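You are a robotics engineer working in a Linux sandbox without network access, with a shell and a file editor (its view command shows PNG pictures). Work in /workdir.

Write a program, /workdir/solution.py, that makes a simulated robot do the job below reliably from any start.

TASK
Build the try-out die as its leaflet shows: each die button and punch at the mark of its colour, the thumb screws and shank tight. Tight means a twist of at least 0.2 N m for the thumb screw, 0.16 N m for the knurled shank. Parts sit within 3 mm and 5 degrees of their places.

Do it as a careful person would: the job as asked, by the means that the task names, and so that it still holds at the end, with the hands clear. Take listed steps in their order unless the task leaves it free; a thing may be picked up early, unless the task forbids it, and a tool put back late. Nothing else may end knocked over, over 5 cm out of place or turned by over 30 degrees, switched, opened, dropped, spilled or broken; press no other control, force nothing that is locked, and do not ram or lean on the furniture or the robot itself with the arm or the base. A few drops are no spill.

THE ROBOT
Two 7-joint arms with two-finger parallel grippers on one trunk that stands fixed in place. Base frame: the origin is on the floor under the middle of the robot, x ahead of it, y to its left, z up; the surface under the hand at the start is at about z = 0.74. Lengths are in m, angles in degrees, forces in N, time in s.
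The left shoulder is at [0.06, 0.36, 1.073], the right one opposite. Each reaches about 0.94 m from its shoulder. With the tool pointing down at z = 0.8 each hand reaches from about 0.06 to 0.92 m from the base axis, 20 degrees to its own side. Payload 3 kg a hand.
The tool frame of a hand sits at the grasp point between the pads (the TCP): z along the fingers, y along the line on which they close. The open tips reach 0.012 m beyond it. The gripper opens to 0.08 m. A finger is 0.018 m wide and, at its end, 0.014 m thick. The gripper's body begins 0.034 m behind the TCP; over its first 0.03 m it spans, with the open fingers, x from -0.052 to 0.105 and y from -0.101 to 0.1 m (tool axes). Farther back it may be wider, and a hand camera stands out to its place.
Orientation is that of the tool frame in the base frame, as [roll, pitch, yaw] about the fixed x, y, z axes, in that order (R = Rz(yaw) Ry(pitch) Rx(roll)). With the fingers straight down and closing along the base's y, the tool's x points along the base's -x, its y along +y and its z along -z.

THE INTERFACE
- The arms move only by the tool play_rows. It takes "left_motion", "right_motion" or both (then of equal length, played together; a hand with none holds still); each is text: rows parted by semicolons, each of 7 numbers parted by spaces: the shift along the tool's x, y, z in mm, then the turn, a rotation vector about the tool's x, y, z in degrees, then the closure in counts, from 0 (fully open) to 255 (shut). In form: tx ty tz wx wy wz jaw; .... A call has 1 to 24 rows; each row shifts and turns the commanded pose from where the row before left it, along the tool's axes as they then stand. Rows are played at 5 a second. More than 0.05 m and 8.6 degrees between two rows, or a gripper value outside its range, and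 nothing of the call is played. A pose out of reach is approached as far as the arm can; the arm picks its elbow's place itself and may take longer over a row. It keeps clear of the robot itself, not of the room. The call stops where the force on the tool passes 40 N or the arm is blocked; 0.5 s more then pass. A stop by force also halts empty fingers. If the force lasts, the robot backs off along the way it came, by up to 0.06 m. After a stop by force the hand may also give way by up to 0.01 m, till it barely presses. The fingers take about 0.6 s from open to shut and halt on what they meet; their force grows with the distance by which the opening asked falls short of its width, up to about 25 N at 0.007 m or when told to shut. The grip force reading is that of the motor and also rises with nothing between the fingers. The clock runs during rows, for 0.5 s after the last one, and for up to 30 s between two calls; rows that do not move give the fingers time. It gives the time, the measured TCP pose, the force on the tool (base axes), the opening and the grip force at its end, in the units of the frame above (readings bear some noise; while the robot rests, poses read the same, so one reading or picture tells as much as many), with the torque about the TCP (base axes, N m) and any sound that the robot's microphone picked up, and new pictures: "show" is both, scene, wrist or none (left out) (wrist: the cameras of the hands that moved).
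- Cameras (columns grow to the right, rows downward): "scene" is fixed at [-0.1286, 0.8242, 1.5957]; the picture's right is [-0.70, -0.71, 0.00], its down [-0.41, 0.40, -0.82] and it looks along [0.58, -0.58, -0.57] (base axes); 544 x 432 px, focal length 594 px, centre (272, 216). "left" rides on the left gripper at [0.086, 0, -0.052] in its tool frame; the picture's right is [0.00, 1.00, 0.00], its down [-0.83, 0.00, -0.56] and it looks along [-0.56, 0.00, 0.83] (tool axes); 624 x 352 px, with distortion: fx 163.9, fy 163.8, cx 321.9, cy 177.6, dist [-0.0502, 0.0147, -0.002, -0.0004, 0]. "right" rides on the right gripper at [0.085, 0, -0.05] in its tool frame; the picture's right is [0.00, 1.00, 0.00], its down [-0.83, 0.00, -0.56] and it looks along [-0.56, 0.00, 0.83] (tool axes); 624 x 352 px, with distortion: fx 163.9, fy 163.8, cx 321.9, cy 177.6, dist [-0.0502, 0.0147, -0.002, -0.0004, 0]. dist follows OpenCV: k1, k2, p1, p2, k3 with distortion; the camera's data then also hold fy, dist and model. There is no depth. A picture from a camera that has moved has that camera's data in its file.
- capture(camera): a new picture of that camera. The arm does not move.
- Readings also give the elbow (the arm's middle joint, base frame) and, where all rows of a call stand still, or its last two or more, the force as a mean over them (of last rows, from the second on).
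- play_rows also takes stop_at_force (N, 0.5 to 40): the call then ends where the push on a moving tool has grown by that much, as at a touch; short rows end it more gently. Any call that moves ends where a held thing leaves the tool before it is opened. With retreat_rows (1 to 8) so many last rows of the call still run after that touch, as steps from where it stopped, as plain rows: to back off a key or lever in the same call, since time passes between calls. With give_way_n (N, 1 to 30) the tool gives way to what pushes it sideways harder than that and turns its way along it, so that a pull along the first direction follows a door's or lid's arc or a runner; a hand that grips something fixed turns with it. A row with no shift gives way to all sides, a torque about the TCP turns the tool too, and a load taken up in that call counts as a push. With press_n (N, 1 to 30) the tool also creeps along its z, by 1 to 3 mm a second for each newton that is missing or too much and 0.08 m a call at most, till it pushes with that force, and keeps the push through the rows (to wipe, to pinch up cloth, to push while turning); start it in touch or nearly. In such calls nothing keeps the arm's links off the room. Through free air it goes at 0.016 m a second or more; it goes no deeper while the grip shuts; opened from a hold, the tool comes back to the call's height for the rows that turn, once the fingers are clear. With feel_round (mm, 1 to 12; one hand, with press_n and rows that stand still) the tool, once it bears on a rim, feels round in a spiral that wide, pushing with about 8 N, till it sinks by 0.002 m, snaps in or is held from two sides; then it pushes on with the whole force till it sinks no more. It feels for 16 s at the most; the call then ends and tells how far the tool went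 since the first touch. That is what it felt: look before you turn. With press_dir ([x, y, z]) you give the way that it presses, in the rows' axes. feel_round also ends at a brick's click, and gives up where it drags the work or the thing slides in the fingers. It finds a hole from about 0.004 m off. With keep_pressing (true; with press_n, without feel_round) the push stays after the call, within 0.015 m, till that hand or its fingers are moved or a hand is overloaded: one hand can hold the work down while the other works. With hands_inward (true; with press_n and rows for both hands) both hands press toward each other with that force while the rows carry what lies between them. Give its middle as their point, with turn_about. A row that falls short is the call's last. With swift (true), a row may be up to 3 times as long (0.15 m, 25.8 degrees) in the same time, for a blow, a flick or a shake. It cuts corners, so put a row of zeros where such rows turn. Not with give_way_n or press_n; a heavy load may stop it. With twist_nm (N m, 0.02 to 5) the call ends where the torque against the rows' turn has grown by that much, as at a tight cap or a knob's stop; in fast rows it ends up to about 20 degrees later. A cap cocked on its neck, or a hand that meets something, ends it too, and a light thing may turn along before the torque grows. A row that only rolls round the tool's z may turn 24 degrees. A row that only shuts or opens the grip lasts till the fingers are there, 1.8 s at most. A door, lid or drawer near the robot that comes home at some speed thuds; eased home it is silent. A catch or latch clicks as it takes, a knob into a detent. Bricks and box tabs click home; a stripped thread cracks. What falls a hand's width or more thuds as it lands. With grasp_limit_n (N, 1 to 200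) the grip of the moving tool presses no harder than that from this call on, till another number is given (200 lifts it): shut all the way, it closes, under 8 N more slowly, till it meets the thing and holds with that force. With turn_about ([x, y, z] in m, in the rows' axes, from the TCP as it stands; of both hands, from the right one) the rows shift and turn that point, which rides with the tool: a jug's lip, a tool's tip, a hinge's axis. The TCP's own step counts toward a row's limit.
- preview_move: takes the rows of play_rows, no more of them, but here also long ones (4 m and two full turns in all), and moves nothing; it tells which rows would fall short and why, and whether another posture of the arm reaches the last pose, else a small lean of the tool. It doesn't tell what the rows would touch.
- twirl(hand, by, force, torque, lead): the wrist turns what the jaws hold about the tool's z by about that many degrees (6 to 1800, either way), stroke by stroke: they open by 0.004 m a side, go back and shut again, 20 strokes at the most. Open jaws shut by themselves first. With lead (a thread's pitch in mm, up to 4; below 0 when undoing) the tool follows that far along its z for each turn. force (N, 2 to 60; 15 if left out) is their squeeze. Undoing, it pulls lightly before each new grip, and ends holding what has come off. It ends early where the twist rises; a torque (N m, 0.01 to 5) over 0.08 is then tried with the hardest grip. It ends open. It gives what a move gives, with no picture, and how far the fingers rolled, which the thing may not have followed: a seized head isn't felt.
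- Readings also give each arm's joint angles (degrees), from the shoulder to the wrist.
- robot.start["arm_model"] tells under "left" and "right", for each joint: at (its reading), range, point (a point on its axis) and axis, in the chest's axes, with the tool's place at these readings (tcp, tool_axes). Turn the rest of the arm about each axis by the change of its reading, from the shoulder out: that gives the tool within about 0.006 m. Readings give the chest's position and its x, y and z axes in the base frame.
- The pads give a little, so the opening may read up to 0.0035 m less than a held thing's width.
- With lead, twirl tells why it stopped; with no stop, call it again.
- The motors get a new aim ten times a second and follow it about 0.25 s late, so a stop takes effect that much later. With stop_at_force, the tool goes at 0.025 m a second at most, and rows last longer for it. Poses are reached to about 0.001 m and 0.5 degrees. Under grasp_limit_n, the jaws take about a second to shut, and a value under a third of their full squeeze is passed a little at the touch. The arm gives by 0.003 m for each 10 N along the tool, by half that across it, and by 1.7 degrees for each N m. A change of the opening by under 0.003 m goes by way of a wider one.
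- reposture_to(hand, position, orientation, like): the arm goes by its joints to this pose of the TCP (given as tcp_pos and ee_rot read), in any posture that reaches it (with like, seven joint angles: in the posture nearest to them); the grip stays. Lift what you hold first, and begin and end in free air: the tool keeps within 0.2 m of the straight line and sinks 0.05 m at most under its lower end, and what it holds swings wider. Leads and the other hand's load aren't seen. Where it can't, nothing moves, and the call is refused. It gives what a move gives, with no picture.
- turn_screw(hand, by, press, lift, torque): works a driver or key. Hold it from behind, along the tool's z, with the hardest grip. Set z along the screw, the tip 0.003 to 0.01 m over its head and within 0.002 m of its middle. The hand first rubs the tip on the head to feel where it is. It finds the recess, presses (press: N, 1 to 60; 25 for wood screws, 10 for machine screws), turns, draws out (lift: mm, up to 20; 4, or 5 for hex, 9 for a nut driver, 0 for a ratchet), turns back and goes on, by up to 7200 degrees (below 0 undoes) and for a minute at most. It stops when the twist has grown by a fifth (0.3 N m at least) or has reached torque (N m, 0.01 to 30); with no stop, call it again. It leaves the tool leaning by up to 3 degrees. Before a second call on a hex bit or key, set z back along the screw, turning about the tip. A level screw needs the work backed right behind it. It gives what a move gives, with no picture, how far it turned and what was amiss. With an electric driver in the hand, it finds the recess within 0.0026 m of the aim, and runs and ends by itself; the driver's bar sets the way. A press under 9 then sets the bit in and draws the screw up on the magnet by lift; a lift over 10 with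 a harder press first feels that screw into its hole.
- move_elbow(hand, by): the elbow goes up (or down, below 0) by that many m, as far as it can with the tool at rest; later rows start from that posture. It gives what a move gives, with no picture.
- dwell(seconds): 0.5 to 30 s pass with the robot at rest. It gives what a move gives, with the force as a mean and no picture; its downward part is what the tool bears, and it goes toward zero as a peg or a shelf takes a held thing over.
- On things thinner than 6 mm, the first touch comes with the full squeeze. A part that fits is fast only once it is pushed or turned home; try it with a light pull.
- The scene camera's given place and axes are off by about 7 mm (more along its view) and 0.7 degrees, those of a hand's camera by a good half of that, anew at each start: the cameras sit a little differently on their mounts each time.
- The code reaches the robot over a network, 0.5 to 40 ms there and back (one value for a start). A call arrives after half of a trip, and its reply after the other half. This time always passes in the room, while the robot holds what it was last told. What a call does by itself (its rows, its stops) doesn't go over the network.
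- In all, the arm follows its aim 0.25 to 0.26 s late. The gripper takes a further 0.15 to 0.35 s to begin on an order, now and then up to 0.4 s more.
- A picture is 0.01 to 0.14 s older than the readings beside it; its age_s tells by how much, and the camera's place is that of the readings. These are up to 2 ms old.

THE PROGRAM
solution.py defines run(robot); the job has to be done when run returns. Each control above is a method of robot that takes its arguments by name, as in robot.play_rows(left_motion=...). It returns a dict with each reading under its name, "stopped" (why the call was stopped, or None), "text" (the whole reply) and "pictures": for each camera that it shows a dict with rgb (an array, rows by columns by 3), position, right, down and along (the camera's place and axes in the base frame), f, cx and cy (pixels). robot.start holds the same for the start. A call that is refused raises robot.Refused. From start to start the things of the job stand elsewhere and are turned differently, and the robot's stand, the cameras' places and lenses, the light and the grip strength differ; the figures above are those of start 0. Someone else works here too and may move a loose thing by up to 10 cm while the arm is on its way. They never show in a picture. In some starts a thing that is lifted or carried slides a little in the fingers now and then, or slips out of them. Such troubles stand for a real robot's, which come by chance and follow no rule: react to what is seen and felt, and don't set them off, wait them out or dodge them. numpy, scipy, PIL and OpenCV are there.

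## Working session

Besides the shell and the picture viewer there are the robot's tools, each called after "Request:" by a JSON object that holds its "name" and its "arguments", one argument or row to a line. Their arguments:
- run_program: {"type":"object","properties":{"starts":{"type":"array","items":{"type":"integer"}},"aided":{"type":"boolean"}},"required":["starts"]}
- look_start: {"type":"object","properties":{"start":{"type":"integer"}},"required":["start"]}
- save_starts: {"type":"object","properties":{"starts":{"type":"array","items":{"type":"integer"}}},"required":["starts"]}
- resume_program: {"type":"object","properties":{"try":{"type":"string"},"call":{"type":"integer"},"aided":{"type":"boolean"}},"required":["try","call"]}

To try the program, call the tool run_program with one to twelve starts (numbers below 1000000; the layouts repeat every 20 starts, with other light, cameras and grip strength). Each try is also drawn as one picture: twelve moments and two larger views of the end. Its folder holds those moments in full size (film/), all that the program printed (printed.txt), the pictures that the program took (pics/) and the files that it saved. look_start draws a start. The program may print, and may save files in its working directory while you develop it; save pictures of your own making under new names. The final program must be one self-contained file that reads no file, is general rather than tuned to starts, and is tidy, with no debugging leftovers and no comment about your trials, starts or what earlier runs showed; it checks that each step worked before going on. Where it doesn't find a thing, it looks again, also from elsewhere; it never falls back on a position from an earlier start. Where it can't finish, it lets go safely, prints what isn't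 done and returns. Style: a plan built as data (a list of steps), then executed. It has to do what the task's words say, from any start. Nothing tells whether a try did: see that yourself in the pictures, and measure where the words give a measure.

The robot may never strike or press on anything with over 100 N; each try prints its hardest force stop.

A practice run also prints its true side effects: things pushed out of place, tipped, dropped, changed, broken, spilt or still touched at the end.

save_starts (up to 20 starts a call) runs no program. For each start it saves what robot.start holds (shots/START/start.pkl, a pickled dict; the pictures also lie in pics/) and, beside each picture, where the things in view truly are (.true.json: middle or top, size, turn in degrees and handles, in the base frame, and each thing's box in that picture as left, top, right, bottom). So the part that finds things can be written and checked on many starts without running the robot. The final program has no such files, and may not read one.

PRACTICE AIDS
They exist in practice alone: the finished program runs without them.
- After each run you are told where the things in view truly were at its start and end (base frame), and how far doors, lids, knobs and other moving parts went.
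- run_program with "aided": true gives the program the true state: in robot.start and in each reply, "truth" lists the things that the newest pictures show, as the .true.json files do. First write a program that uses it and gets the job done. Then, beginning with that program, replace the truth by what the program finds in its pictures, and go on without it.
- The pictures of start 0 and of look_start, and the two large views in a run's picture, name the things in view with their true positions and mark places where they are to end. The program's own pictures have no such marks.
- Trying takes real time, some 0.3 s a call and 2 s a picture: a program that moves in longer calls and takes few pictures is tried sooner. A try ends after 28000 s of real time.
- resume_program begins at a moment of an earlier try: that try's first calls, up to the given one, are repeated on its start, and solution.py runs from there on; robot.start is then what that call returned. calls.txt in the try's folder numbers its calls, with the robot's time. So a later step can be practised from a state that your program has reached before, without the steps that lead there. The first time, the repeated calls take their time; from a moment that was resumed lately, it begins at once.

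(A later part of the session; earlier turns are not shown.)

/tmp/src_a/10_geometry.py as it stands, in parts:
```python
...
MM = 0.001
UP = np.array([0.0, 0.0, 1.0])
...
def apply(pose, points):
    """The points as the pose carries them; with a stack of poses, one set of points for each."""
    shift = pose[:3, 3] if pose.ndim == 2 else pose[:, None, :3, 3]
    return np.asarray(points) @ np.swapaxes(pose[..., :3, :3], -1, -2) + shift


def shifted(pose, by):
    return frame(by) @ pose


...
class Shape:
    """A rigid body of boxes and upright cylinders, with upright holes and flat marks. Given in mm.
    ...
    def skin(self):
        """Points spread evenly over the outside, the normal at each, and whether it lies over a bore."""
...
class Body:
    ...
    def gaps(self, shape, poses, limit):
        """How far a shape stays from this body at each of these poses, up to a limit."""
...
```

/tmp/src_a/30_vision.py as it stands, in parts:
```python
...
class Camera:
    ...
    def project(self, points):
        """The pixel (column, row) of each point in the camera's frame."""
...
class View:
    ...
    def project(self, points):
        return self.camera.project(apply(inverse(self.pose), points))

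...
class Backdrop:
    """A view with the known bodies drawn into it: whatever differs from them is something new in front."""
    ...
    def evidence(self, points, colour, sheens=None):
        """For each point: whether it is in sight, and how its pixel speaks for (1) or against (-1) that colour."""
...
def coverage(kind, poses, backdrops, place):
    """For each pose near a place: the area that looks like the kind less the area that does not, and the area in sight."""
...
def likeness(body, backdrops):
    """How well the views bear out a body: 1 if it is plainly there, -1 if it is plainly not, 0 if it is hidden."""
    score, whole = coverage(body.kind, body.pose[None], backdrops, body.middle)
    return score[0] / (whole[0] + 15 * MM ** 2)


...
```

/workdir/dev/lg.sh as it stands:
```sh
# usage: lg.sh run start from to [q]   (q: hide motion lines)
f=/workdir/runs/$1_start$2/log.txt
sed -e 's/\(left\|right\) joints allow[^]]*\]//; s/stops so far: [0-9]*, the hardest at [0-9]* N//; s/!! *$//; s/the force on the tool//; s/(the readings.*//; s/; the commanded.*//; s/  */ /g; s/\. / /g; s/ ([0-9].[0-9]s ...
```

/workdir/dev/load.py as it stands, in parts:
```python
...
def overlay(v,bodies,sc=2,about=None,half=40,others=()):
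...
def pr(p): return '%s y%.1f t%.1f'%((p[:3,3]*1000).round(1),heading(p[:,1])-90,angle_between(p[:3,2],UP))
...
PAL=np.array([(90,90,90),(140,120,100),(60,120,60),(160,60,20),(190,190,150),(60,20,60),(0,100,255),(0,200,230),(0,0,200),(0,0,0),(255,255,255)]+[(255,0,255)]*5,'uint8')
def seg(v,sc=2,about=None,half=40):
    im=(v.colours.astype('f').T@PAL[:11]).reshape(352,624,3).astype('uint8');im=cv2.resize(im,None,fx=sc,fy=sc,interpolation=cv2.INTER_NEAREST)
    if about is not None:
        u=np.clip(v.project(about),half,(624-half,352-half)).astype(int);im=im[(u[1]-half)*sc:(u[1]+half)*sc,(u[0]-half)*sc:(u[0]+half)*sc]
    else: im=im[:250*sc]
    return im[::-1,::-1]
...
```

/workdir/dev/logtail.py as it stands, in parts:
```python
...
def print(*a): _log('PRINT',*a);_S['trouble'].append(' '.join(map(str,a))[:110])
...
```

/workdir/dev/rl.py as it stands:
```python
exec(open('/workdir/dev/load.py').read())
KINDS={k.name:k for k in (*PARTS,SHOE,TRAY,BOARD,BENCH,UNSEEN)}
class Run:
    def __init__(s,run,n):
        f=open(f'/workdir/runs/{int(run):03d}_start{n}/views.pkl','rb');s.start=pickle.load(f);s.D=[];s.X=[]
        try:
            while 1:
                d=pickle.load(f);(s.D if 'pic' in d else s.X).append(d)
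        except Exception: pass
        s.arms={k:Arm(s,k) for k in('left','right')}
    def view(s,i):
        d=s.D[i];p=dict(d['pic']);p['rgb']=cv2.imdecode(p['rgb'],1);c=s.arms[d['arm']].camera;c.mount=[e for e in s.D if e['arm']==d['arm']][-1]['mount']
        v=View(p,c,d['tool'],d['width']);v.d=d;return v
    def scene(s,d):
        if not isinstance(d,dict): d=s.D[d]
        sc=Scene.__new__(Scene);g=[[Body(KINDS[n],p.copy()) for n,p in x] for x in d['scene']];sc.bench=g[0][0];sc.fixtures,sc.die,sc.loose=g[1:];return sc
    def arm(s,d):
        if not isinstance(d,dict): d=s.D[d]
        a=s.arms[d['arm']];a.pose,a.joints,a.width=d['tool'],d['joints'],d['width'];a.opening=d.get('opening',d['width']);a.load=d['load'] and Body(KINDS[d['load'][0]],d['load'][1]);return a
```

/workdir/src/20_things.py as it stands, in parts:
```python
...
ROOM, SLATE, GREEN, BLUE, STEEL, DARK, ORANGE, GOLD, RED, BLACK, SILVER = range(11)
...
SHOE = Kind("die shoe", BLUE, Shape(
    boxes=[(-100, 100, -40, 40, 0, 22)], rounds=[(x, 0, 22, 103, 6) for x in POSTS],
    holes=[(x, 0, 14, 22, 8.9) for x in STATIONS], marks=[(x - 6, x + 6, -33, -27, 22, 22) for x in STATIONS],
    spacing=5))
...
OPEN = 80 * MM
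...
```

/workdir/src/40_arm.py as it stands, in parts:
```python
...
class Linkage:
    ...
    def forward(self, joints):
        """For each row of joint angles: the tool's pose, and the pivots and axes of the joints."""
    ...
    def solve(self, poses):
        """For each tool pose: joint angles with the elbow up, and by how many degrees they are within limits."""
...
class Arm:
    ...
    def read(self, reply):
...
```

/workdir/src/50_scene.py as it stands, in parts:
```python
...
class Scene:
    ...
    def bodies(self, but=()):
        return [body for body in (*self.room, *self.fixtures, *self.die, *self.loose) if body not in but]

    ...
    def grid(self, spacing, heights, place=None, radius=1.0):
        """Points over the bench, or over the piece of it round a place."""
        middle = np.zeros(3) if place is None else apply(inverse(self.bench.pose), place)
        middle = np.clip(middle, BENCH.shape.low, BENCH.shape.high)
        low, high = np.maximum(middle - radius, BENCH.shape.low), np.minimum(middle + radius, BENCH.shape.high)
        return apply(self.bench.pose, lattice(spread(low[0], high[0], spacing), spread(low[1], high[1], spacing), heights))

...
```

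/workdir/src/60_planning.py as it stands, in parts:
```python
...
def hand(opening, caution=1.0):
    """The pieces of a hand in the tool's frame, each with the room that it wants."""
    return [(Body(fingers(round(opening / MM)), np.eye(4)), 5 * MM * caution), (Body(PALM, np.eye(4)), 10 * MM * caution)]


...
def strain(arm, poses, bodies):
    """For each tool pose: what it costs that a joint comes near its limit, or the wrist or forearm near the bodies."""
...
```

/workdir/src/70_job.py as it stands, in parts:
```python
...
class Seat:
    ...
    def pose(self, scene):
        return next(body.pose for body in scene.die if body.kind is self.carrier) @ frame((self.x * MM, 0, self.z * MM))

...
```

```bash
cd /workdir; sh dev/lg.sh 016 34 800 860 | head -40; echo ----; sh dev/lg.sh 016 31 1440 1500 | head -40
```

```text
 801.5  play_ r 17 [ 360 -396.5 1071.6] F [-0.2, 0.6, -0.2] w 79.7 [-24 -48 15 159 12 69 -18.]
 806.4  play_ l 21 [826.6 316.1 847 ] F [-0.7, -0.5, 0.2] w 79.3 [ 6 56 -4 65 3 59 2.]
 807.4  view 103
 809.8  play_ l 8 [821.2 259.9 844.1] F [-0.1, -0.2, 0.1] w 79.3 [ 14 57 -10 65 10 59 48.]
 810.9  view 104
 816.4  play_ l 24 [750.7 230 845.1] F [-0.2, -0.3, 0.5] w 79.3 [ -6 45 21 89 -20 50 -114.]
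 818.0  play_ l 5 [738.9 225.8 844.8] F [-0.3, 0.2, -0.1] w 79.3 [ -11 45 26 92 -24 50 -140.]
 819.0  view 105
 819.0 plan_transfer gold punch [806.1 245 740 ] y4.8 t0.0 err [0.1 0 0.5] trueT 0 left cost 1.8 lean 0 hold [-0 0 58.] y180.0 t180.0 out [ 0 0 30.]
 819.0 take gold punch
 824.5  play_ l 1 [738.9 225.7 844.7] F [0.4, -0.4, -0.9] w 29.3 [ -11 45 26 92 -24 50 -140.]
 829.9  play_ l 24 [806.1 245 829.7] F [-0.2, -0.6, 0.0] w 29.3 [12 54 -4 71 4 55 12.]
 830.9  view 106
 832.0  play_ l 1 stop_=10 [806.6 244.7 827.5] F [0.5, 0.0, -0.5] w 29.3
 834.1  play_ l 8 stop_=8 [806 245.2 798.3] F [-0.2, 0.4, 0.4] w 29.3
 835.2  play_ l 1 [806 245.2 798.3] F [-0.3, -0.5, -0.2] w 13.9 [12 58 -4 69 4 53 12.]
 837.7  play_ l 10 [806 245.5 826.9] F [-0.2, 0.6, -0.7] w 13.9 [12 55 -4 70 4 55 12.]
 838.7  view 107
 838.7 check_load gold punch [806.8 245.5 768.8] y4.9 t0.4 err [0.6 0.5 0.3] trueT 1 hold [-1 -0.1 57.9] y180.0 t179.4
 838.7 put gold punch
 841.1  play_ l 24 [806 245.8 879.5] F [0.9, -0.7, -0.4] w 13.9 [12 50 -5 71 4 59 12.] !! the left wrist leant on something, up to 11 N stopped in row 7 (left hand): the 
 841.1 PRINT fit the gold punch: stopped in row 7 (left hand): the arm was blocked
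 841.1 recover
 841.1 put
 843.5  play_ l 7 [804.7 245.1 827.5] F [-0.5, -0.4, -0.8] w 13.9 [12 55 -4 70 4 56 12.] !! the left wrist leant on something, up to 8 N
 844.5  view 108
 844.5 check_load gold punch [805.3 245 769.5] y4.8 t0.3 err [ 1.2 0.2 -0 ] trueT 1 hold [-1.3 -0.2 57.9] y180.0 t179.2
 846.4  play_ l 5 stop_=10 [806.1 244.7 815.7] F [0.0, -0.1, -1.2] w 13.9
 847.2  play_ l 1 stop_=10 [805.8 245.6 815.7] F [0.1, 0.2, -0.8] w 13.9
 847.9  play_ l 1 stop_=10 [805.6 245.7 816.8] F [-0.9, -0.4, -0.2] w 13.9
 848.6  play_ l 1 stop_=10 [806.2 244.9 815.1] F [-0.4, 0.7, 1.4] w 13.9
 851.3  play_ l 11 give_=2 stop_=10 [806.3 244.3 798.5] F [0.4, -0.2, -0.3] w 13.9
 851.3 lower True
 851.3 let_go
 852.4  play_ l 1 [806 244.5 798.5] F [-1.2, 0.1, 0.1] w 24.2 [11 58 -4 69 4 54 12.]
 854.8  play_ l 8 [777.1 244.4 825.2] F [-0.6, 0.3, 0.4] w 24.2 [12 49 -4 81 4 51 12.]
 856.5  play_ l 1 [777.1 244.5 825 ] F [1.0, 0.3, 0.3] w 79.7 [12 49 -4 81 4 51 12.]
 857.9  play_ l 4 [825 250.3 844.9] F [0.3, 0.1, 0.2] w 79.7 [12 58 -6 63 6 60 21.]
 858.9  view 109
----
1441.9  play_ l 6 [786.1 221.4 812.9] F [0.5, 0.0, -0.1] w 79.8 [ -2 54 17 76 -17 52 4.]
1442.9  view 204
1445.5  play_ l 8 [671 178.8 812.2] F [0.6, 0.2, 0.2] w 79.8 [ -1 38 18 106 -18 38 13.]
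1446.5  view 205
1446.5 plan_transfer gold punch [723.9 189 756.5] y131.7 t85.7 err [0.4 0.4 0.7] trueT 87 left cost 15.7 lean 9 hold [-55 0 10.] y0.0 t90.0 out [-11 11 65.]
1446.5 plan_transfer gold punch [723.9 189 756.5] y131.7 t85.7 err [0.4 0.4 0.7] trueT 87 left cost 15.1 lean 9 hold [-55 0 10.] y0.0 t90.0 out [-11 11 65.]
1446.5 plan_transfer gold punch [723.9 189 756.5] y131.7 t85.7 err [0.4 0.4 0.7] trueT 87 left cost 16.1 lean 9 hold [-55 0 10.] y0.0 t90.0 out [-11 11 65.]
1446.5 take gold punch
1454.6  play_ l 1 [671.2 179.3 812 ] F [0.1, 0.9, 0.5] w 21.6 [ -1 38 18 107 -18 38 13.]
1457.0  play_ l 9 [669.8 167.3 836.4] F [-0.2, -1.2, 0.4] w 21.6 [ 3 34 14 110 0 34 51.]
1458.0  view 206
1459.1  play_ l 1 stop_=10 [669.2 167.8 835.9] F [-0.1, 0.4, 0.3] w 21.6
1463.4  play_ l 19 stop_=8 [680.4 157.8 771.4] F [1.8, -1.5, 2.1] w 21.2
1464.2  play_ l 1 stop_=10 [680.1 157.9 771.1] F [2.9, -1.2, 2.9] w 21.1
1465.1  play_ l 1 [678.9 158.2 770.1] F [0.3, -0.2, 3.2] w 13.4 [ 4 44 13 105 -2 29 52.]
1470.2  play_ l 23 [670.1 167.5 835.7] F [0.4, 1.2, -0.7] w 13.4 [ 2 34 15 110 0 34 52.]
1471.2  view 207
1471.2 check_load gold punch [714.5 199.3 821.9] y96.1 t85.5 err [1.1 0.6 0.3] trueT 87 hold [-55.6 -0.2 9.3] y179.9 t90.1
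1471.2 put gold punch
1477.1  play_ l 24 [644.9 17 900.2] F [0.2, -0.2, -0.3] w 13.4 [ 30 39 14 94 -66 70 -14.]
1481.1  play_ l 17 [562.2 -82.8 900.4] F [-0.7, -0.1, 0.6] w 13.4 [ 50 36 5 116 -122 77 -25.]
1482.1  view 208
1482.1 check_load gold punch [571.4 -82.1 844.9] y-177.7 t0.5 err [-0.4 -0.2 -0.6] trueT 2 hold [-55.7 -0.3 9.1] y-0.1 t89.5
1482.1 PRINT fit the gold punch: the die shoe is not where it was
1482.1 recover
1482.1 put
1488.3  play_ l 24 [660.4 68 900.8] F [0.5, -1.0, 0.1] w 13.4 [ 13 38 20 90 -31 66 3.]
1492.5  play_ l 18 [678.6 158 835 ] F [-1.2, 0.2, 0.0] w 13.4 [ -3 35 20 113 11 22 40.]
1493.5  view 209
1493.5 check_load gold punch [724.9 188.1 822.2] y114.1 t85.8 err [1.2 0.7 0.4] trueT 87 hold [-55.9 -0.4 9 ] y-0.2 t89.5
1495.3  play_ l 5 stop_=10 [678.3 158.8 822.9] F [-0.3, -0.1, -1.1] w 13.4
1496.0  play_ l 1 stop_=10 [678.2 158.8 821.3] F [1.3, -0.1, 0.4] w 13.4
1496.8  play_ l 1 stop_=10 [677.5 158.2 823.4] F [-0.5, -0.8, 0.1] w 13.4
1497.5  play_ l 1 stop_=10 [677.3 158.2 822 ] F [0.9, -0.4, -0.7] w 13.4
```

```bash
cd /workdir; ls runs/016_start34 runs/016_start34/film; cat > /tmp/a.py <<'E'
exec(open('/workdir/dev/rl.py').read())
for n in (34,21,26,31,38,39):
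    R=Run(16,n);sc=R.scene(len(R.D)-1);print(n,pr(sc.bench.pose))
R=Run(16,34)
cv2.imwrite('/tmp/a.png',cv2.resize(R.start['pictures']['scene']['rgb'][...,::-1],None,fx=2,fy=2,interpolation=cv2.INTER_CUBIC))
print([(t['name']) for t in R.start['truth']])
E
python /tmp/a.py; grep -h "leant" runs/01[4-6]*/log.txt | cut -c1-200 | awk '{print}' | head -30
```

```text
runs/016_start34:
calls.txt
film
film.png
log.txt
pics
printed.txt
solution.py
views.pkl

runs/016_start34/film:
00_0s.png
01_41s.png
02_95s.png
03_145s.png
04_185s.png
05_271s.png
06_343s.png
07_474s.png
08_591s.png
09_811s.png
10_951s.png
11_1058s.png
34 [ 726.7 -107.3  740. ] y0.1 t0.0
21 [ 726.3 -108.2  740. ] y-0.0 t0.0
26 [ 726.3 -106.4  740. ] y0.0 t0.0
31 [ 726.1 -208.1  740. ] y0.0 t0.0
38 [726.   -7.5 740. ] y0.0 t0.0
39 [ 726.2 -206.9  740. ] y0.1 t0.0
['die shoe', 'gold die button', 'gold punch', 'black die button', 'black punch', 'silver die button', 'silver punch', 'brass collar', 'die spring', 'brass collar', 'die spring', 'guide plate', 'punch plate', 'top plate', 'thumb screw', 'thumb screw']
 841.1    . play_ l 24 [806.  245.8 879.5] F [0.9, -0.7, -0.4] w 13.9 [12. 50. -5. 71.  4. 59. 12.] !! the left wrist leant on something, up to 11 N stopped in row 7 (left hand): the arm was blocked; 
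 843.5      . play_ l 7 [804.7 245.1 827.5] F [-0.5, -0.4, -0.8] w 13.9 [12. 55. -4. 70.  4. 56. 12.] !! the left wrist leant on something, up to 8 N
 896.0    . play_ l 24 [804.6 247.6 887.1] F [0.2, -0.2, -0.7] w 13.9 [ 23.  51. -21.  71.  18.  61.   9.] !! the left wrist leant on something, up to 18 N stopped in row 8 (left hand): the arm was bl
 948.4    . play_ l 24 [803.9 244.1 880.3] F [-0.5, -0.1, -0.4] w 13.9 [ 23.  52. -20.  71.  18.  61.  13.] !! the left wrist leant on something, up to 25 N stopped in row 7 (left hand): the arm was b
 994.9    . play_ l 24 [803.2 243.8 880.8] F [0.0, 0.8, 0.1] w 14.1 [  -3.   50.   17.   72.  -15.   59. -175.] !! the left wrist leant on something, up to 27 N stopped in row 7 (left hand): the arm w
1038.5    . play_ l 24 [804.8 244.5 885.1] F [0.3, -1.1, 0.1] w 13.9 [ 21.  51. -18.  71.  16.  60.  10.] !! the left wrist leant on something, up to 13 N stopped in row 7 (left hand): the arm was blo
1040.9      . play_ l 7 [805.3 241.7 826.8] F [-0.1, -0.3, -1.3] w 13.9 [ 20.  57. -17.  69.  17.  57.  11.] !! the left wrist leant on something, up to 7 N
```

View /tmp/a.png

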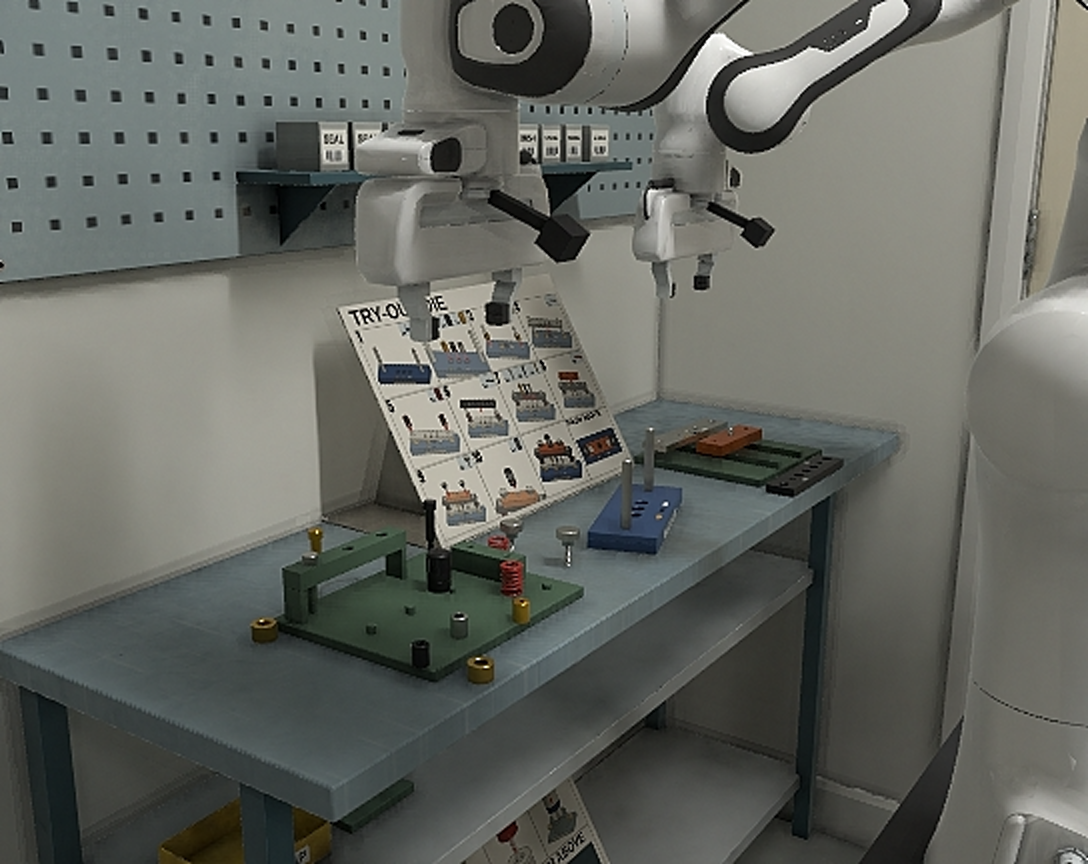

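```bash
cd /workdir; cat > /tmp/a.py <<'E'
exec(open('/workdir/dev/rl.py').read())
R=Run(16,34);p=R.start['pictures']['scene']
def ray(u,v): return np.array(p['along'])+np.array(p['right'])*(u/2-p['cx'])/p['f']+np.array(p['down'])*(v/2-p['cy'])/p['f']
o=np.array(p['position'])
a=o+ray(237,172)*(0.945-o[0])/ray(237,172)[0];print(a)
for u,v in ((315,176),(631,163)): print(o+ray(u,v)*(a[2]-o[2])/ray(u,v)[2])
arm=R.arms['left']
for j in ([12,50,-5,71,4,59,12],[23,51,-21,71,18,61,9],[-3,50,17,72,-15,59,-175]):
    t,pv,ax=arm.linkage.forward(np.array([j],float));print(t[0,:3,3],pv[0,3:])
print(open('runs/016_start34/log.txt').read().split(' 841.1')[1][:700])
E
python /tmp/a.py
```

```text
[0.95 0.19 1.16]
[0.8  0.22 1.16]
[ 0.77 -0.34  1.16]
[0.81 0.25 0.88] [[0.35 0.31 1.21]
 [0.72 0.26 1.09]
 [0.72 0.26 1.09]
 [0.81 0.25 0.98]]
[0.81 0.25 0.89] [[0.34 0.27 1.21]
 [0.72 0.24 1.1 ]
 [0.72 0.24 1.1 ]
 [0.8  0.24 0.99]]
[0.81 0.25 0.89] [[0.35 0.35 1.22]
 [0.72 0.27 1.09]
 [0.72 0.27 1.09]
 [0.8  0.25 0.99]]
    . play_ l 24 [806.  245.8 879.5] F [0.9, -0.7, -0.4] w 13.9 [12. 50. -5. 71.  4. 59. 12.] !! the left wrist leant on something, up to 11 N stopped in row 7 (left hand): the arm was blocked; the commanded pose is now the measured one
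```

View /workdir/runs/016_start34/film/10_951s.png

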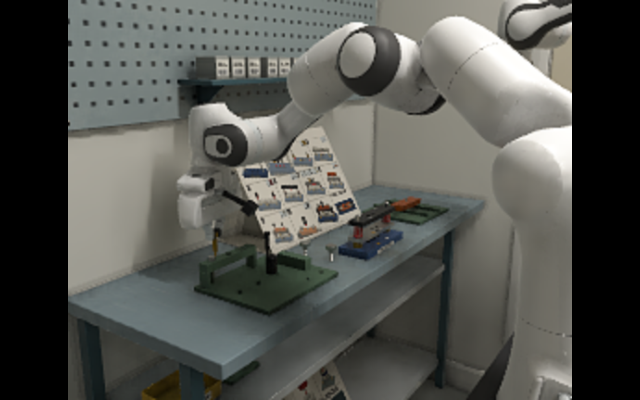

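```bash
cd /workdir; cat dev/t9.py dev/t10.py; cat > /tmp/a.py <<'E'
exec(open('/workdir/dev/rl.py').read())
ims=[]
box=Shape(boxes=[(85,219,-300,300,405,420)],spacing=12)
for n in (34,21,26,31,38,39):
    R=Run(16,n);sc=R.scene(len(R.D)-1);p=R.start['pictures']['scene'];im=cv2.resize(p['rgb'][...,::-1],None,fx=3,fy=3,interpolation=cv2.INTER_CUBIC)
    P=apply(sc.bench.pose,box.hull)-p['position'];u=np.c_[P@p['right'],P@p['down']]/(P@p['along'])[:,None]*p['f']+(p['cx'],p['cy'])
    for a in u*3: cv2.circle(im,(int(a[0]),int(a[1])),1,(255,0,255),-1)
    c=(u.mean(0)*3).astype(int);ims.append(im[max(c[1]-130,0):][:260,max(c[0]-380,0):][:,:760])
cv2.imwrite('/tmp/a.png',grid(ims,2))
E
python /tmp/a.py
```

```text
exec(open('/workdir/dev/load.py').read())
KINDS={k.name:k for k in PARTS+(SHOE,)}
def scene_of(n,only='survey'):
    arms,views,truth=load(n,only=only);m,P,Q=pickle.load(open(f'/workdir/view/gt{n}.pkl','rb'))
    for a,k in zip(arms.values(),m): a.camera.mount=k
    S=Scene.__new__(Scene);S.bench=Body(BENCH,P[0]);S.fixtures=[Body(TRAY,P[2]),Body(BOARD,P[3])];S.die=[Body(SHOE,P[4])];S.loose=[]
    return arms,views,S,[Body(KINDS[k],p) for k,p in Q]
def report(found,G,tol=2):
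    out=[];used=set()
    for t in G:
        c=[b for b in found if b.kind is t.kind];b=min(c,key=lambda b:norm(b.middle-t.middle)) if c else None
        if b is None or norm(b.middle-t.middle)>.03: out.append(f"MISS {t.kind.name} {(t.middle/MM).round()} T{t.tilt:.0f}");continue
        used.add(id(b));e=(b.middle-t.middle)/MM;dt=angle_between(b.pose[:3,2],t.pose[:3,2])
        if b.kind is GUIDE_PLATE and b.pose[:,0]@t.pose[:,0]<0: out.append('FLIPPED')
        if b.kind.ends_alike: dt=min(dt,180-dt)
        if norm(e)>tol or dt>4*tol: out.append(f"{t.kind.name} e{e.round(1)} dT{dt:.0f} T{t.tilt:.0f}")
    out+=[f"extra {b.kind.name} {(b.middle/MM).round()} T{b.tilt:.0f}" for b in found if id(b) not in used]
    return '; '.join(out)
if __name__=='__main__':
  for n in map(int,sys.argv[1:]):
    arms,views,S,G=scene_of(n);t0=time.time();S.find_parts(views)
    print(n,'%.0fs'%(time.time()-t0),report(S.loose,G),flush=True)
# close-up pairs
exec(open('/workdir/dev/t9.py').read().split("if __name__")[0])
for n in map(int,sys.argv[1:]):
    arms,views,S,G=scene_of(n,None);V=[v for v in views if v.d['tag'] not in('survey','die shoe')];t0=time.time();o=[];k=0
    for a,b in zip(V[::2],V[1::2]):
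        c=[g for g in G if g.kind.name==a.d['tag']]
        if not c or a.d['tag']!=b.d['tag']: continue
        g=min(c,key=lambda g:norm((g.middle-a.eye)[:2]-(.024,-.028)))
        if g.tilt<3 and g.kind.colour not in(SILVER,BLACK,DARK,STEEL): continue
        S.loose=[Body(x.kind,x.pose) for x in G if x is not g];old=list(S.loose);S.find_parts([a,b],g.middle,.1);k+=1
        r=report([p for p in S.loose if p not in old and norm(p.middle-g.middle)<.02],[g],1.5)
        if r: o.append('*'+r)
        r=report(S.loose,G,6)
        if r: o.append('('+r+')')
    print(n,k,'%.0fs'%(time.time()-t0),*o)
```

View /tmp/a.png

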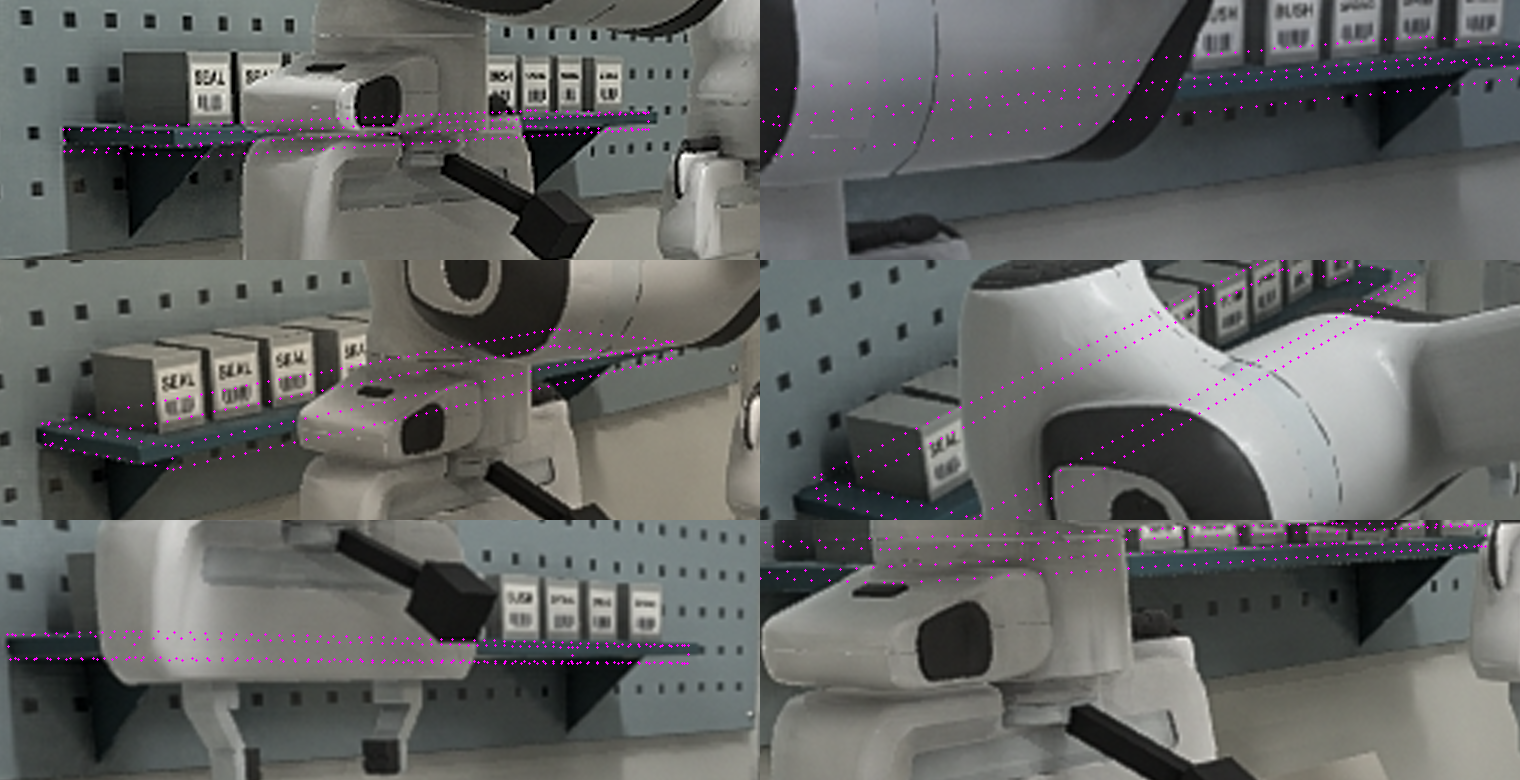

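```bash
cd /workdir; cat > /tmp/a.py <<'E'
exec(open('/workdir/dev/rl.py').read())
R=Run(16,31);v=R.view(208);sc=R.scene(208)
cv2.imwrite('/tmp/a.png',np.vstack([overlay(v,sc.die[:1]),seg(v)]))
E
python /tmp/a.py; sh dev/lg.sh 016 31 600 930 q | head -30; echo; sh dev/lg.sh 016 39 600 900 q | head -30; sh dev/lg.sh 016 39 1780 2000 q; tail -1 /tmp/train_d.txt
```

```text
 649.5 overview
 751.7 overview
 854.8 PRINT fit the guide plate: no guide plate is to be seen
 854.8 recover
 854.8 overview

 613.1 overview
 716.4 find_parts missing ['guide plate']
 716.4 overview
 821.1 PRINT fit the guide plate: no guide plate is to be seen
 821.1 recover
 821.1 overview
1804.6  twirl r 1 by=1080 force=15 torqu=0.3 lead=1.0 [ 602.2 -174.3 868.3] F [-0.4, -0.3, -0.3] w 37.9 !! fingers rolled: 1080.0 strokes: 7
1867.8  twirl r 1 by=1080 force=15 torqu=0.3 lead=1.0 [ 601.8 -174.9 867.1] F [-0.2, -0.7, -1.2] w 37.9 !! fingers rolled: 900.0 strokes: 6
1903.8  twirl r 1 by=1080 force=15 torqu=0.3 lead=1.0 [ 602 -174.7 866.3] F [0.0, 0.0, -0.9] w 38.1 !! fingers rolled: 226.0 strokes: 4 stopped: the twist at the wrist ro
1916.2 PRINT tighten the thumb screw: the thumb screw is not tight
1916.2 recover
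1953.5  twirl r 1 by=1080 force=15 torqu=0.3 lead=1.0 [ 601.2 -174.6 868 ] F [0.0, 0.9, 1.5] w 38.8 !! fingers rolled: 210.0 strokes: 4 stopped: the twist at the wrist ro
1965.1 STEP tighten the thumb screw cpu 335
43526 0.207 rec 98 99 98 95 85 95 99 98 99 95 94 prec 99 99 99 97 87 88 94 96 92 82 68
```

View /tmp/a.png

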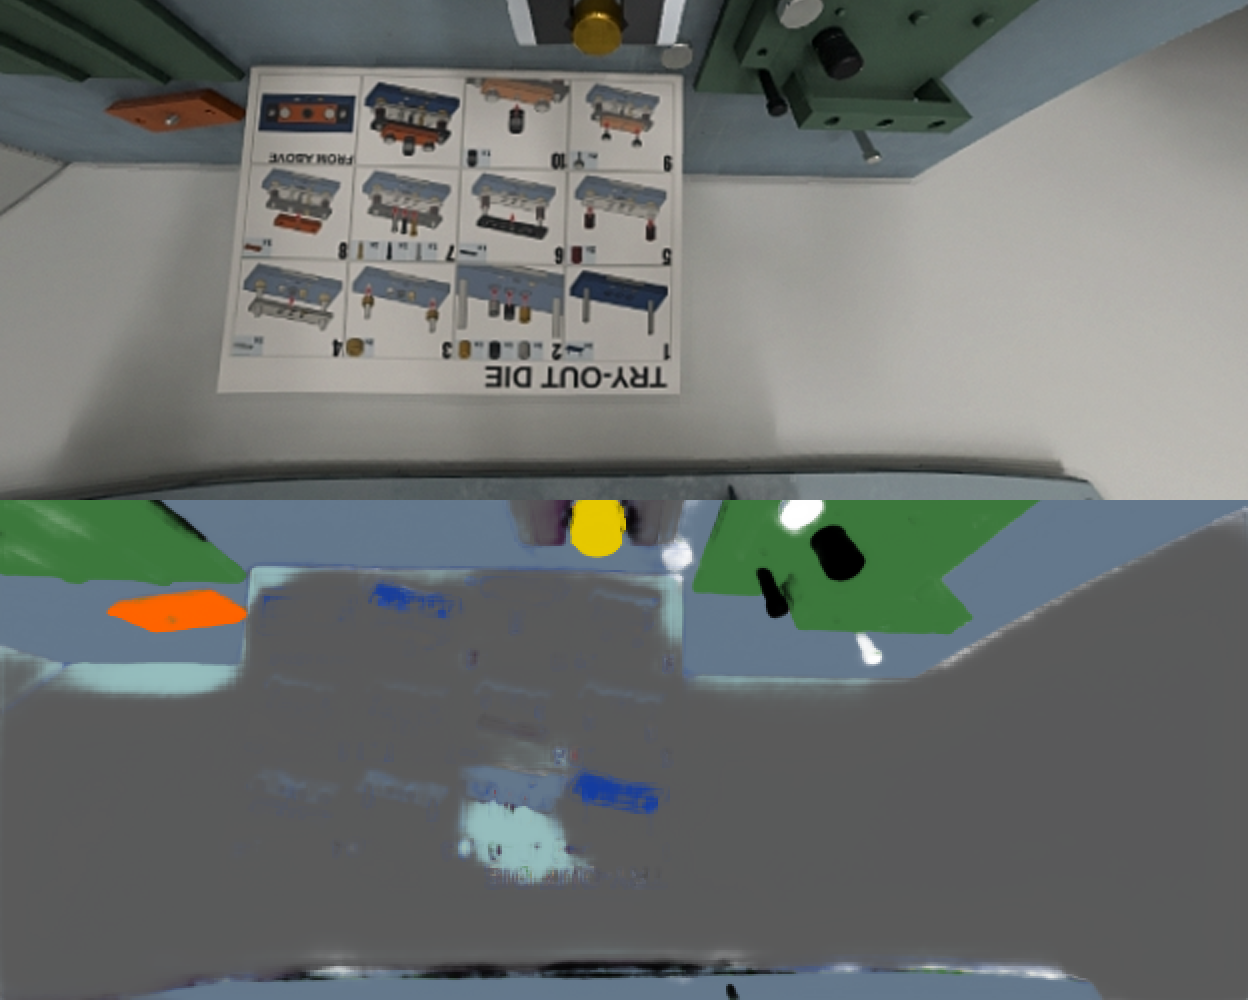

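```bash
cd /workdir; cat > /tmp/a.py <<'E'
exec(open('/workdir/dev/rl.py').read())
R=Run(16,31);v=R.view(208);sc=R.scene(208);arm=R.arm(208)
im=cv2.resize(np.clip(v.rgb[...,::-1],0,255).astype('uint8'),None,fx=2,fy=2)
B=Backdrop(v,sc.bodies(but=sc.die[:1])+[arm.held]);print(likeness(sc.die[0],[B]),coverage(SHOE,sc.die[0].pose[None],[B],sc.die[0].middle))
P=apply(sc.die[0].pose,SHOE.shape.skin[0]);s,vo=B.evidence(P,BLUE)
for u in v.project(P[s])*2: cv2.circle(im,(int(u[0]),int(u[1])),0,(255,0,255),-1)
s=cv2.resize((v.colours.astype('f').T@PAL[:11]).reshape(352,624,3).astype('uint8'),None,fx=2,fy=2)
cv2.imwrite('/tmp/a.png',np.vstack([im[400:],s[400:]]))
E
python /tmp/a.py; grep -h "twirl" runs/016_start3[89]/log.txt | sed 's/.*fingers rolled/rolled/' | cut -c1-330; sh dev/lg.sh 016 39 1903 1917 | tail -4; grep -B3 'not tight' runs/016_start39/log.txt | cut -c1-150
```

```text
-0.416006949181226 (array([-0.]), array([0.]))
rolled: 1070.0 strokes: 7
rolled: 900.0 strokes: 6
rolled: 261.0 strokes: 4 stopped: the twist at the wrist rose to the torque asked for
rolled: 1070.0 strokes: 7
rolled: 900.0 strokes: 6
rolled: 635.0 strokes: 6 stopped: the twist at the wrist rose to the torque asked for
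rolled: 1070.0 strokes: 7
rolled: 246.0 strokes: 4 stopped: the twist at the wrist rose to the torque asked for
rolled: 1080.0 strokes: 7
rolled: 900.0 strokes: 6
rolled: 226.0 strokes: 4 stopped: the twist at the wrist rose to the torque asked for
rolled: 210.0 strokes: 4 stopped: the twist at the wrist rose to the torque asked for
rolled: 1080.0 strokes: 7
rolled: 900.0 strokes: 6
rolled: 210.0 strokes: 4 stopped: the twist at the wrist rose to the torque asked for
rolled: 1041.0 strokes: 8 stopped: the twist at the wrist rose to the torque asked for
1916.2  view 225
1916.2 find_die die shoe [ 593.9 -127 740 ] y-80.7 t0.0 err [-0.1 0 -0.5] trueT 0
1916.2 PRINT tighten the thumb screw: the thumb screw is not tight
1916.2 recover
1916.2    lock_on die shoe 0.62 (0.5s)
1916.2  find_die die shoe [ 593.9 -127.   740. ] y-80.7 t0.0 err [-0.1  0.  -0.5] trueT 0 (0.5s)
1916.2  lock_on thumb screw 0.52 (0.7s)
1916.2  PRINT tighten the thumb screw: the thumb screw is not tight
```

View /tmp/a.png

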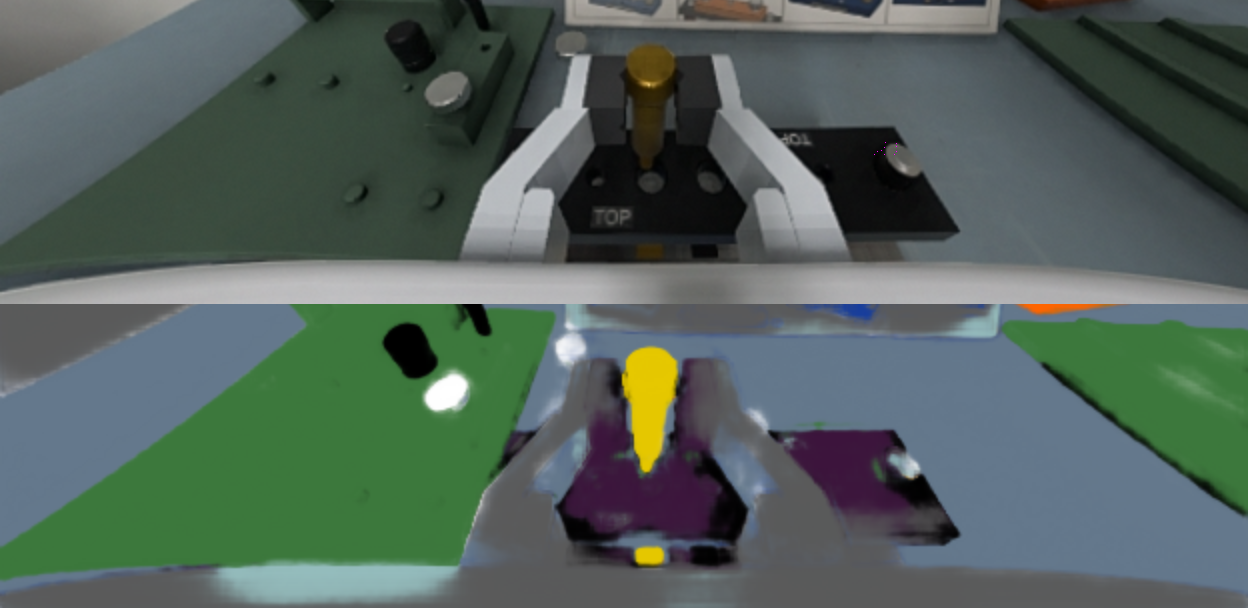

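```bash
cd /workdir; grep -n "plan_push" runs/016_start21/log.txt | head -3; n=$(grep -n "plan_push" runs/016_start21/log.txt | head -1 | cut -d: -f1); t=$(sed -n ${n}p runs/016_start21/log.txt | awk '{print $1}'); sh dev/lg.sh 016 21 $t 2000 | head -50; cat > /tmp/a.py <<'E'
exec(open('/workdir/dev/rl.py').read())
R=Run(16,21);d=R.X[0];arm=R.arm(d);sc=R.scene(d);print(pr(arm.pose),arm.width,pr(d['target']),arm.joints,arm.linkage.solve([arm.pose,d['target']]))
P=np.array([shifted(arm.pose,UP*h) for h in np.arange(0,.1,.01)])
for b in sc.bodies():
    for piece,room in hand(OPEN,2.5):
        g=b.gaps(piece.shape,P,room)
        if g.min()<room*.5: print(b.kind.name,piece.kind.name,(g/MM).round(1))
print(strain(arm,P,sc.bodies()))
E
python /tmp/a.py
```

```text
279: 411.5  plan_push 6.7 [739.1 164.7 768.2] y119.2 t180.0 [69. 39.  0.] (2.0s)
 411.5  view 57
 411.5 plan_transfer brass collar [758.1 179.9 752.2] y88.5 t89.8 err [ 0.1 -1.2 0.2] trueT 90 BLOCKED
 411.5 plan_transfer brass collar [758.1 179.9 752.2] y88.5 t89.8 err [ 0.1 -1.2 0.2] trueT 90 BLOCKED
 411.5 plan_transfer brass collar [758.1 179.9 752.2] y88.5 t89.8 err [ 0.1 -1.2 0.2] trueT 90 BLOCKED
 411.5 plan_transfer brass collar [758.1 179.9 752.2] y88.5 t89.8 err [ 0.1 -1.2 0.2] trueT 90 BLOCKED
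 411.5 plan_transfer brass collar [758.1 179.9 752.2] y88.5 t89.8 err [ 0.1 -1.2 0.2] trueT 90 BLOCKED
 411.5 plan_transfer brass collar [758.1 179.9 752.2] y88.5 t89.8 err [ 0.1 -1.2 0.2] trueT 90 BLOCKED
 411.5 plan_push 6.7 [739.1 164.7 768.2] y119.2 t180.0 [69 39 0.]
 411.5 push brass collar
 424.7  play_ l 1 [724.8 251.3 834.3] F [-0.4, -0.4, -0.3] w 0.2 [ -2 57 16 64 -10 85 -167.]
 429.3  play_ l 20 [739.7 164.6 808.6] F [0.3, -0.1, -0.8] w 0.2 [ 20 47 -5 87 5 46 -48.]
 432.1  play_ l 11 stop_=10 [739.2 163.8 768.1] F [0.5, 0.5, -0.5] w 0.2
 437.4  play_ l 24 stop_=15 [800.3 199.3 768.4] F [0.0, -0.1, 0.2] w 0.2
 439.2  play_ l 6 stop_=15 [805.8 202.4 767.9] F [0.7, -0.3, -0.5] w 0.2
 441.5  play_ l 8 [777.3 201.2 796.9] F [-0.4, 0.0, -0.2] w 0.2 [ 16 54 -5 78 6 49 -51.]
 443.1  play_ l 1 [777.3 201.2 796.9] F [-1.3, 0.3, 0.3] w 80.0 [ 16 54 -5 78 6 49 -51.]
 444.5  play_ l 4 [770.3 180.5 808.8] F [-0.6, -0.1, 0.0] w 80.0 [ 16 52 -2 79 3 49 -63.]
 445.6  view 58
 451.1  play_ l 22 [761.9 217.7 839.5] F [0.3, -0.7, -0.3] w 80.0 [ 1 47 13 85 -13 50 -162.]
 452.1  view 59
 454.2  play_ l 6 [813.1 287.8 811.3] F [0.0, -0.3, 0.3] w 80.0 [ -3 58 12 69 -13 55 -168.]
 455.3  view 60
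 455.3 plan_transfer brass collar [818.3 212.6 751.9] y117.2 t89.5 err [ 0.3 -0.4 -0.1] trueT 90 BLOCKED
 455.3 plan_transfer brass collar [818.3 212.6 751.9] y117.2 t89.5 err [ 0.3 -0.4 -0.1] trueT 90 BLOCKED
 455.3 plan_transfer brass collar [818.3 212.6 751.9] y117.2 t89.5 err [ 0.3 -0.4 -0.1] trueT 90 left cost 13.9 lean 0 hold [-0 -8 8.5] y180.0 t90.0 out [-42 -42 35.] (10
 455.3 take brass collar
 474.4  play_ l 1 [813.2 287.6 811.7] F [-0.1, -0.1, 0.1] w 30.7 [ -3 58 12 69 -13 55 -168.]
 480.3  play_ l 24 [762.2 172.8 808.1] F [0.4, 0.3, 0.7] w 30.7 [ 19 51 -5 81 5 48 -48.]
 481.2  play_ l 2 [782 173.1 795.1] F [-1.5, 0.6, 0.5] w 30.7 [ 18 56 -5 74 5 50 -48.]
 482.3  view 61
 483.4  play_ l 1 stop_=10 [783.9 174.7 795.4] F [-0.3, -0.1, -0.3] w 30.7
 488.1  play_ l 21 stop_=8 [825.4 216.9 760 ] F [0.0, 0.1, 0.5] w 30.7
 489.3  play_ l 1 [825.4 216.9 760 ] F [-0.1, 0.0, 0.8] w 0.1 [ 13 69 -5 55 5 56 -51.]
 490.4  play_ l 1 [825.4 216.9 760 ] F [-0.5, 0.4, 0.6] w 30.1 [ 13 69 -5 55 5 56 -51.]
 490.4 PRINT fit the brass collar: the fingers did not close on the brass collar
 490.4 recover
 492.3  play_ l 1 [825.4 216.8 760 ] F [-0.6, 1.2, -1.1] w 79.9 [ 13 69 -5 55 5 56 -51.]
 492.3 PRINT fit the brass collar: the left hand finds no clear way
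 492.3 recover
 492.3 PRINT fit the brass collar: the left hand finds no clear way
 492.3 recover
 492.3 PRINT fit the brass collar: the left hand finds no clear way
 492.3 recover
 492.3 PRINT fit the brass collar: the left hand finds no clear way
 492.3 recover
 492.3 PRINT Not done: fit the brass collar; fit the guide plate; fit the die spring; fit the die spring; fit the punch plate; fit the gold punch; fit the black punch; fi
 492.3 STEP take the hands away cpu 110
 492.3 PRINT take the hands away: the left hand finds no clear way
 492.3 recover
 492.3 PRINT take the hands away: the left hand finds no clear way
[825.4 216.8 760. ] y-59.9 t179.5 0.0799 [726.5 216.6 809.9] y-135.0 t180.0 [ 13.3  68.9  -4.7  54.7   4.7  56.5 -50.9] (array([[  10.74,   68.84,   -0.09,   54.67,   -0.5 ,   56.39,  -48.92],
       [  12.1 ,   43.01,    0.06,   95.12,   -0.07,   41.88, -122.81]]), array([16.67, 55.99]))
walls and shelf hand [ 15.   10.2   0.2  -9.8 -13.  -12.9 -12.8 -12.8 -12.7 -12.6]
parts tray hand [ 7.1  7.1 11.1 19.9 25.  25.  25.  25.  25.  25. ]
silver punch hand [10.4 20.4 25.  25.  25.  25.  25.  25.  25.  25. ]
[0.33 0.26 0.21 0.16 0.13 0.11 0.09 0.07 0.06 0.06]
```

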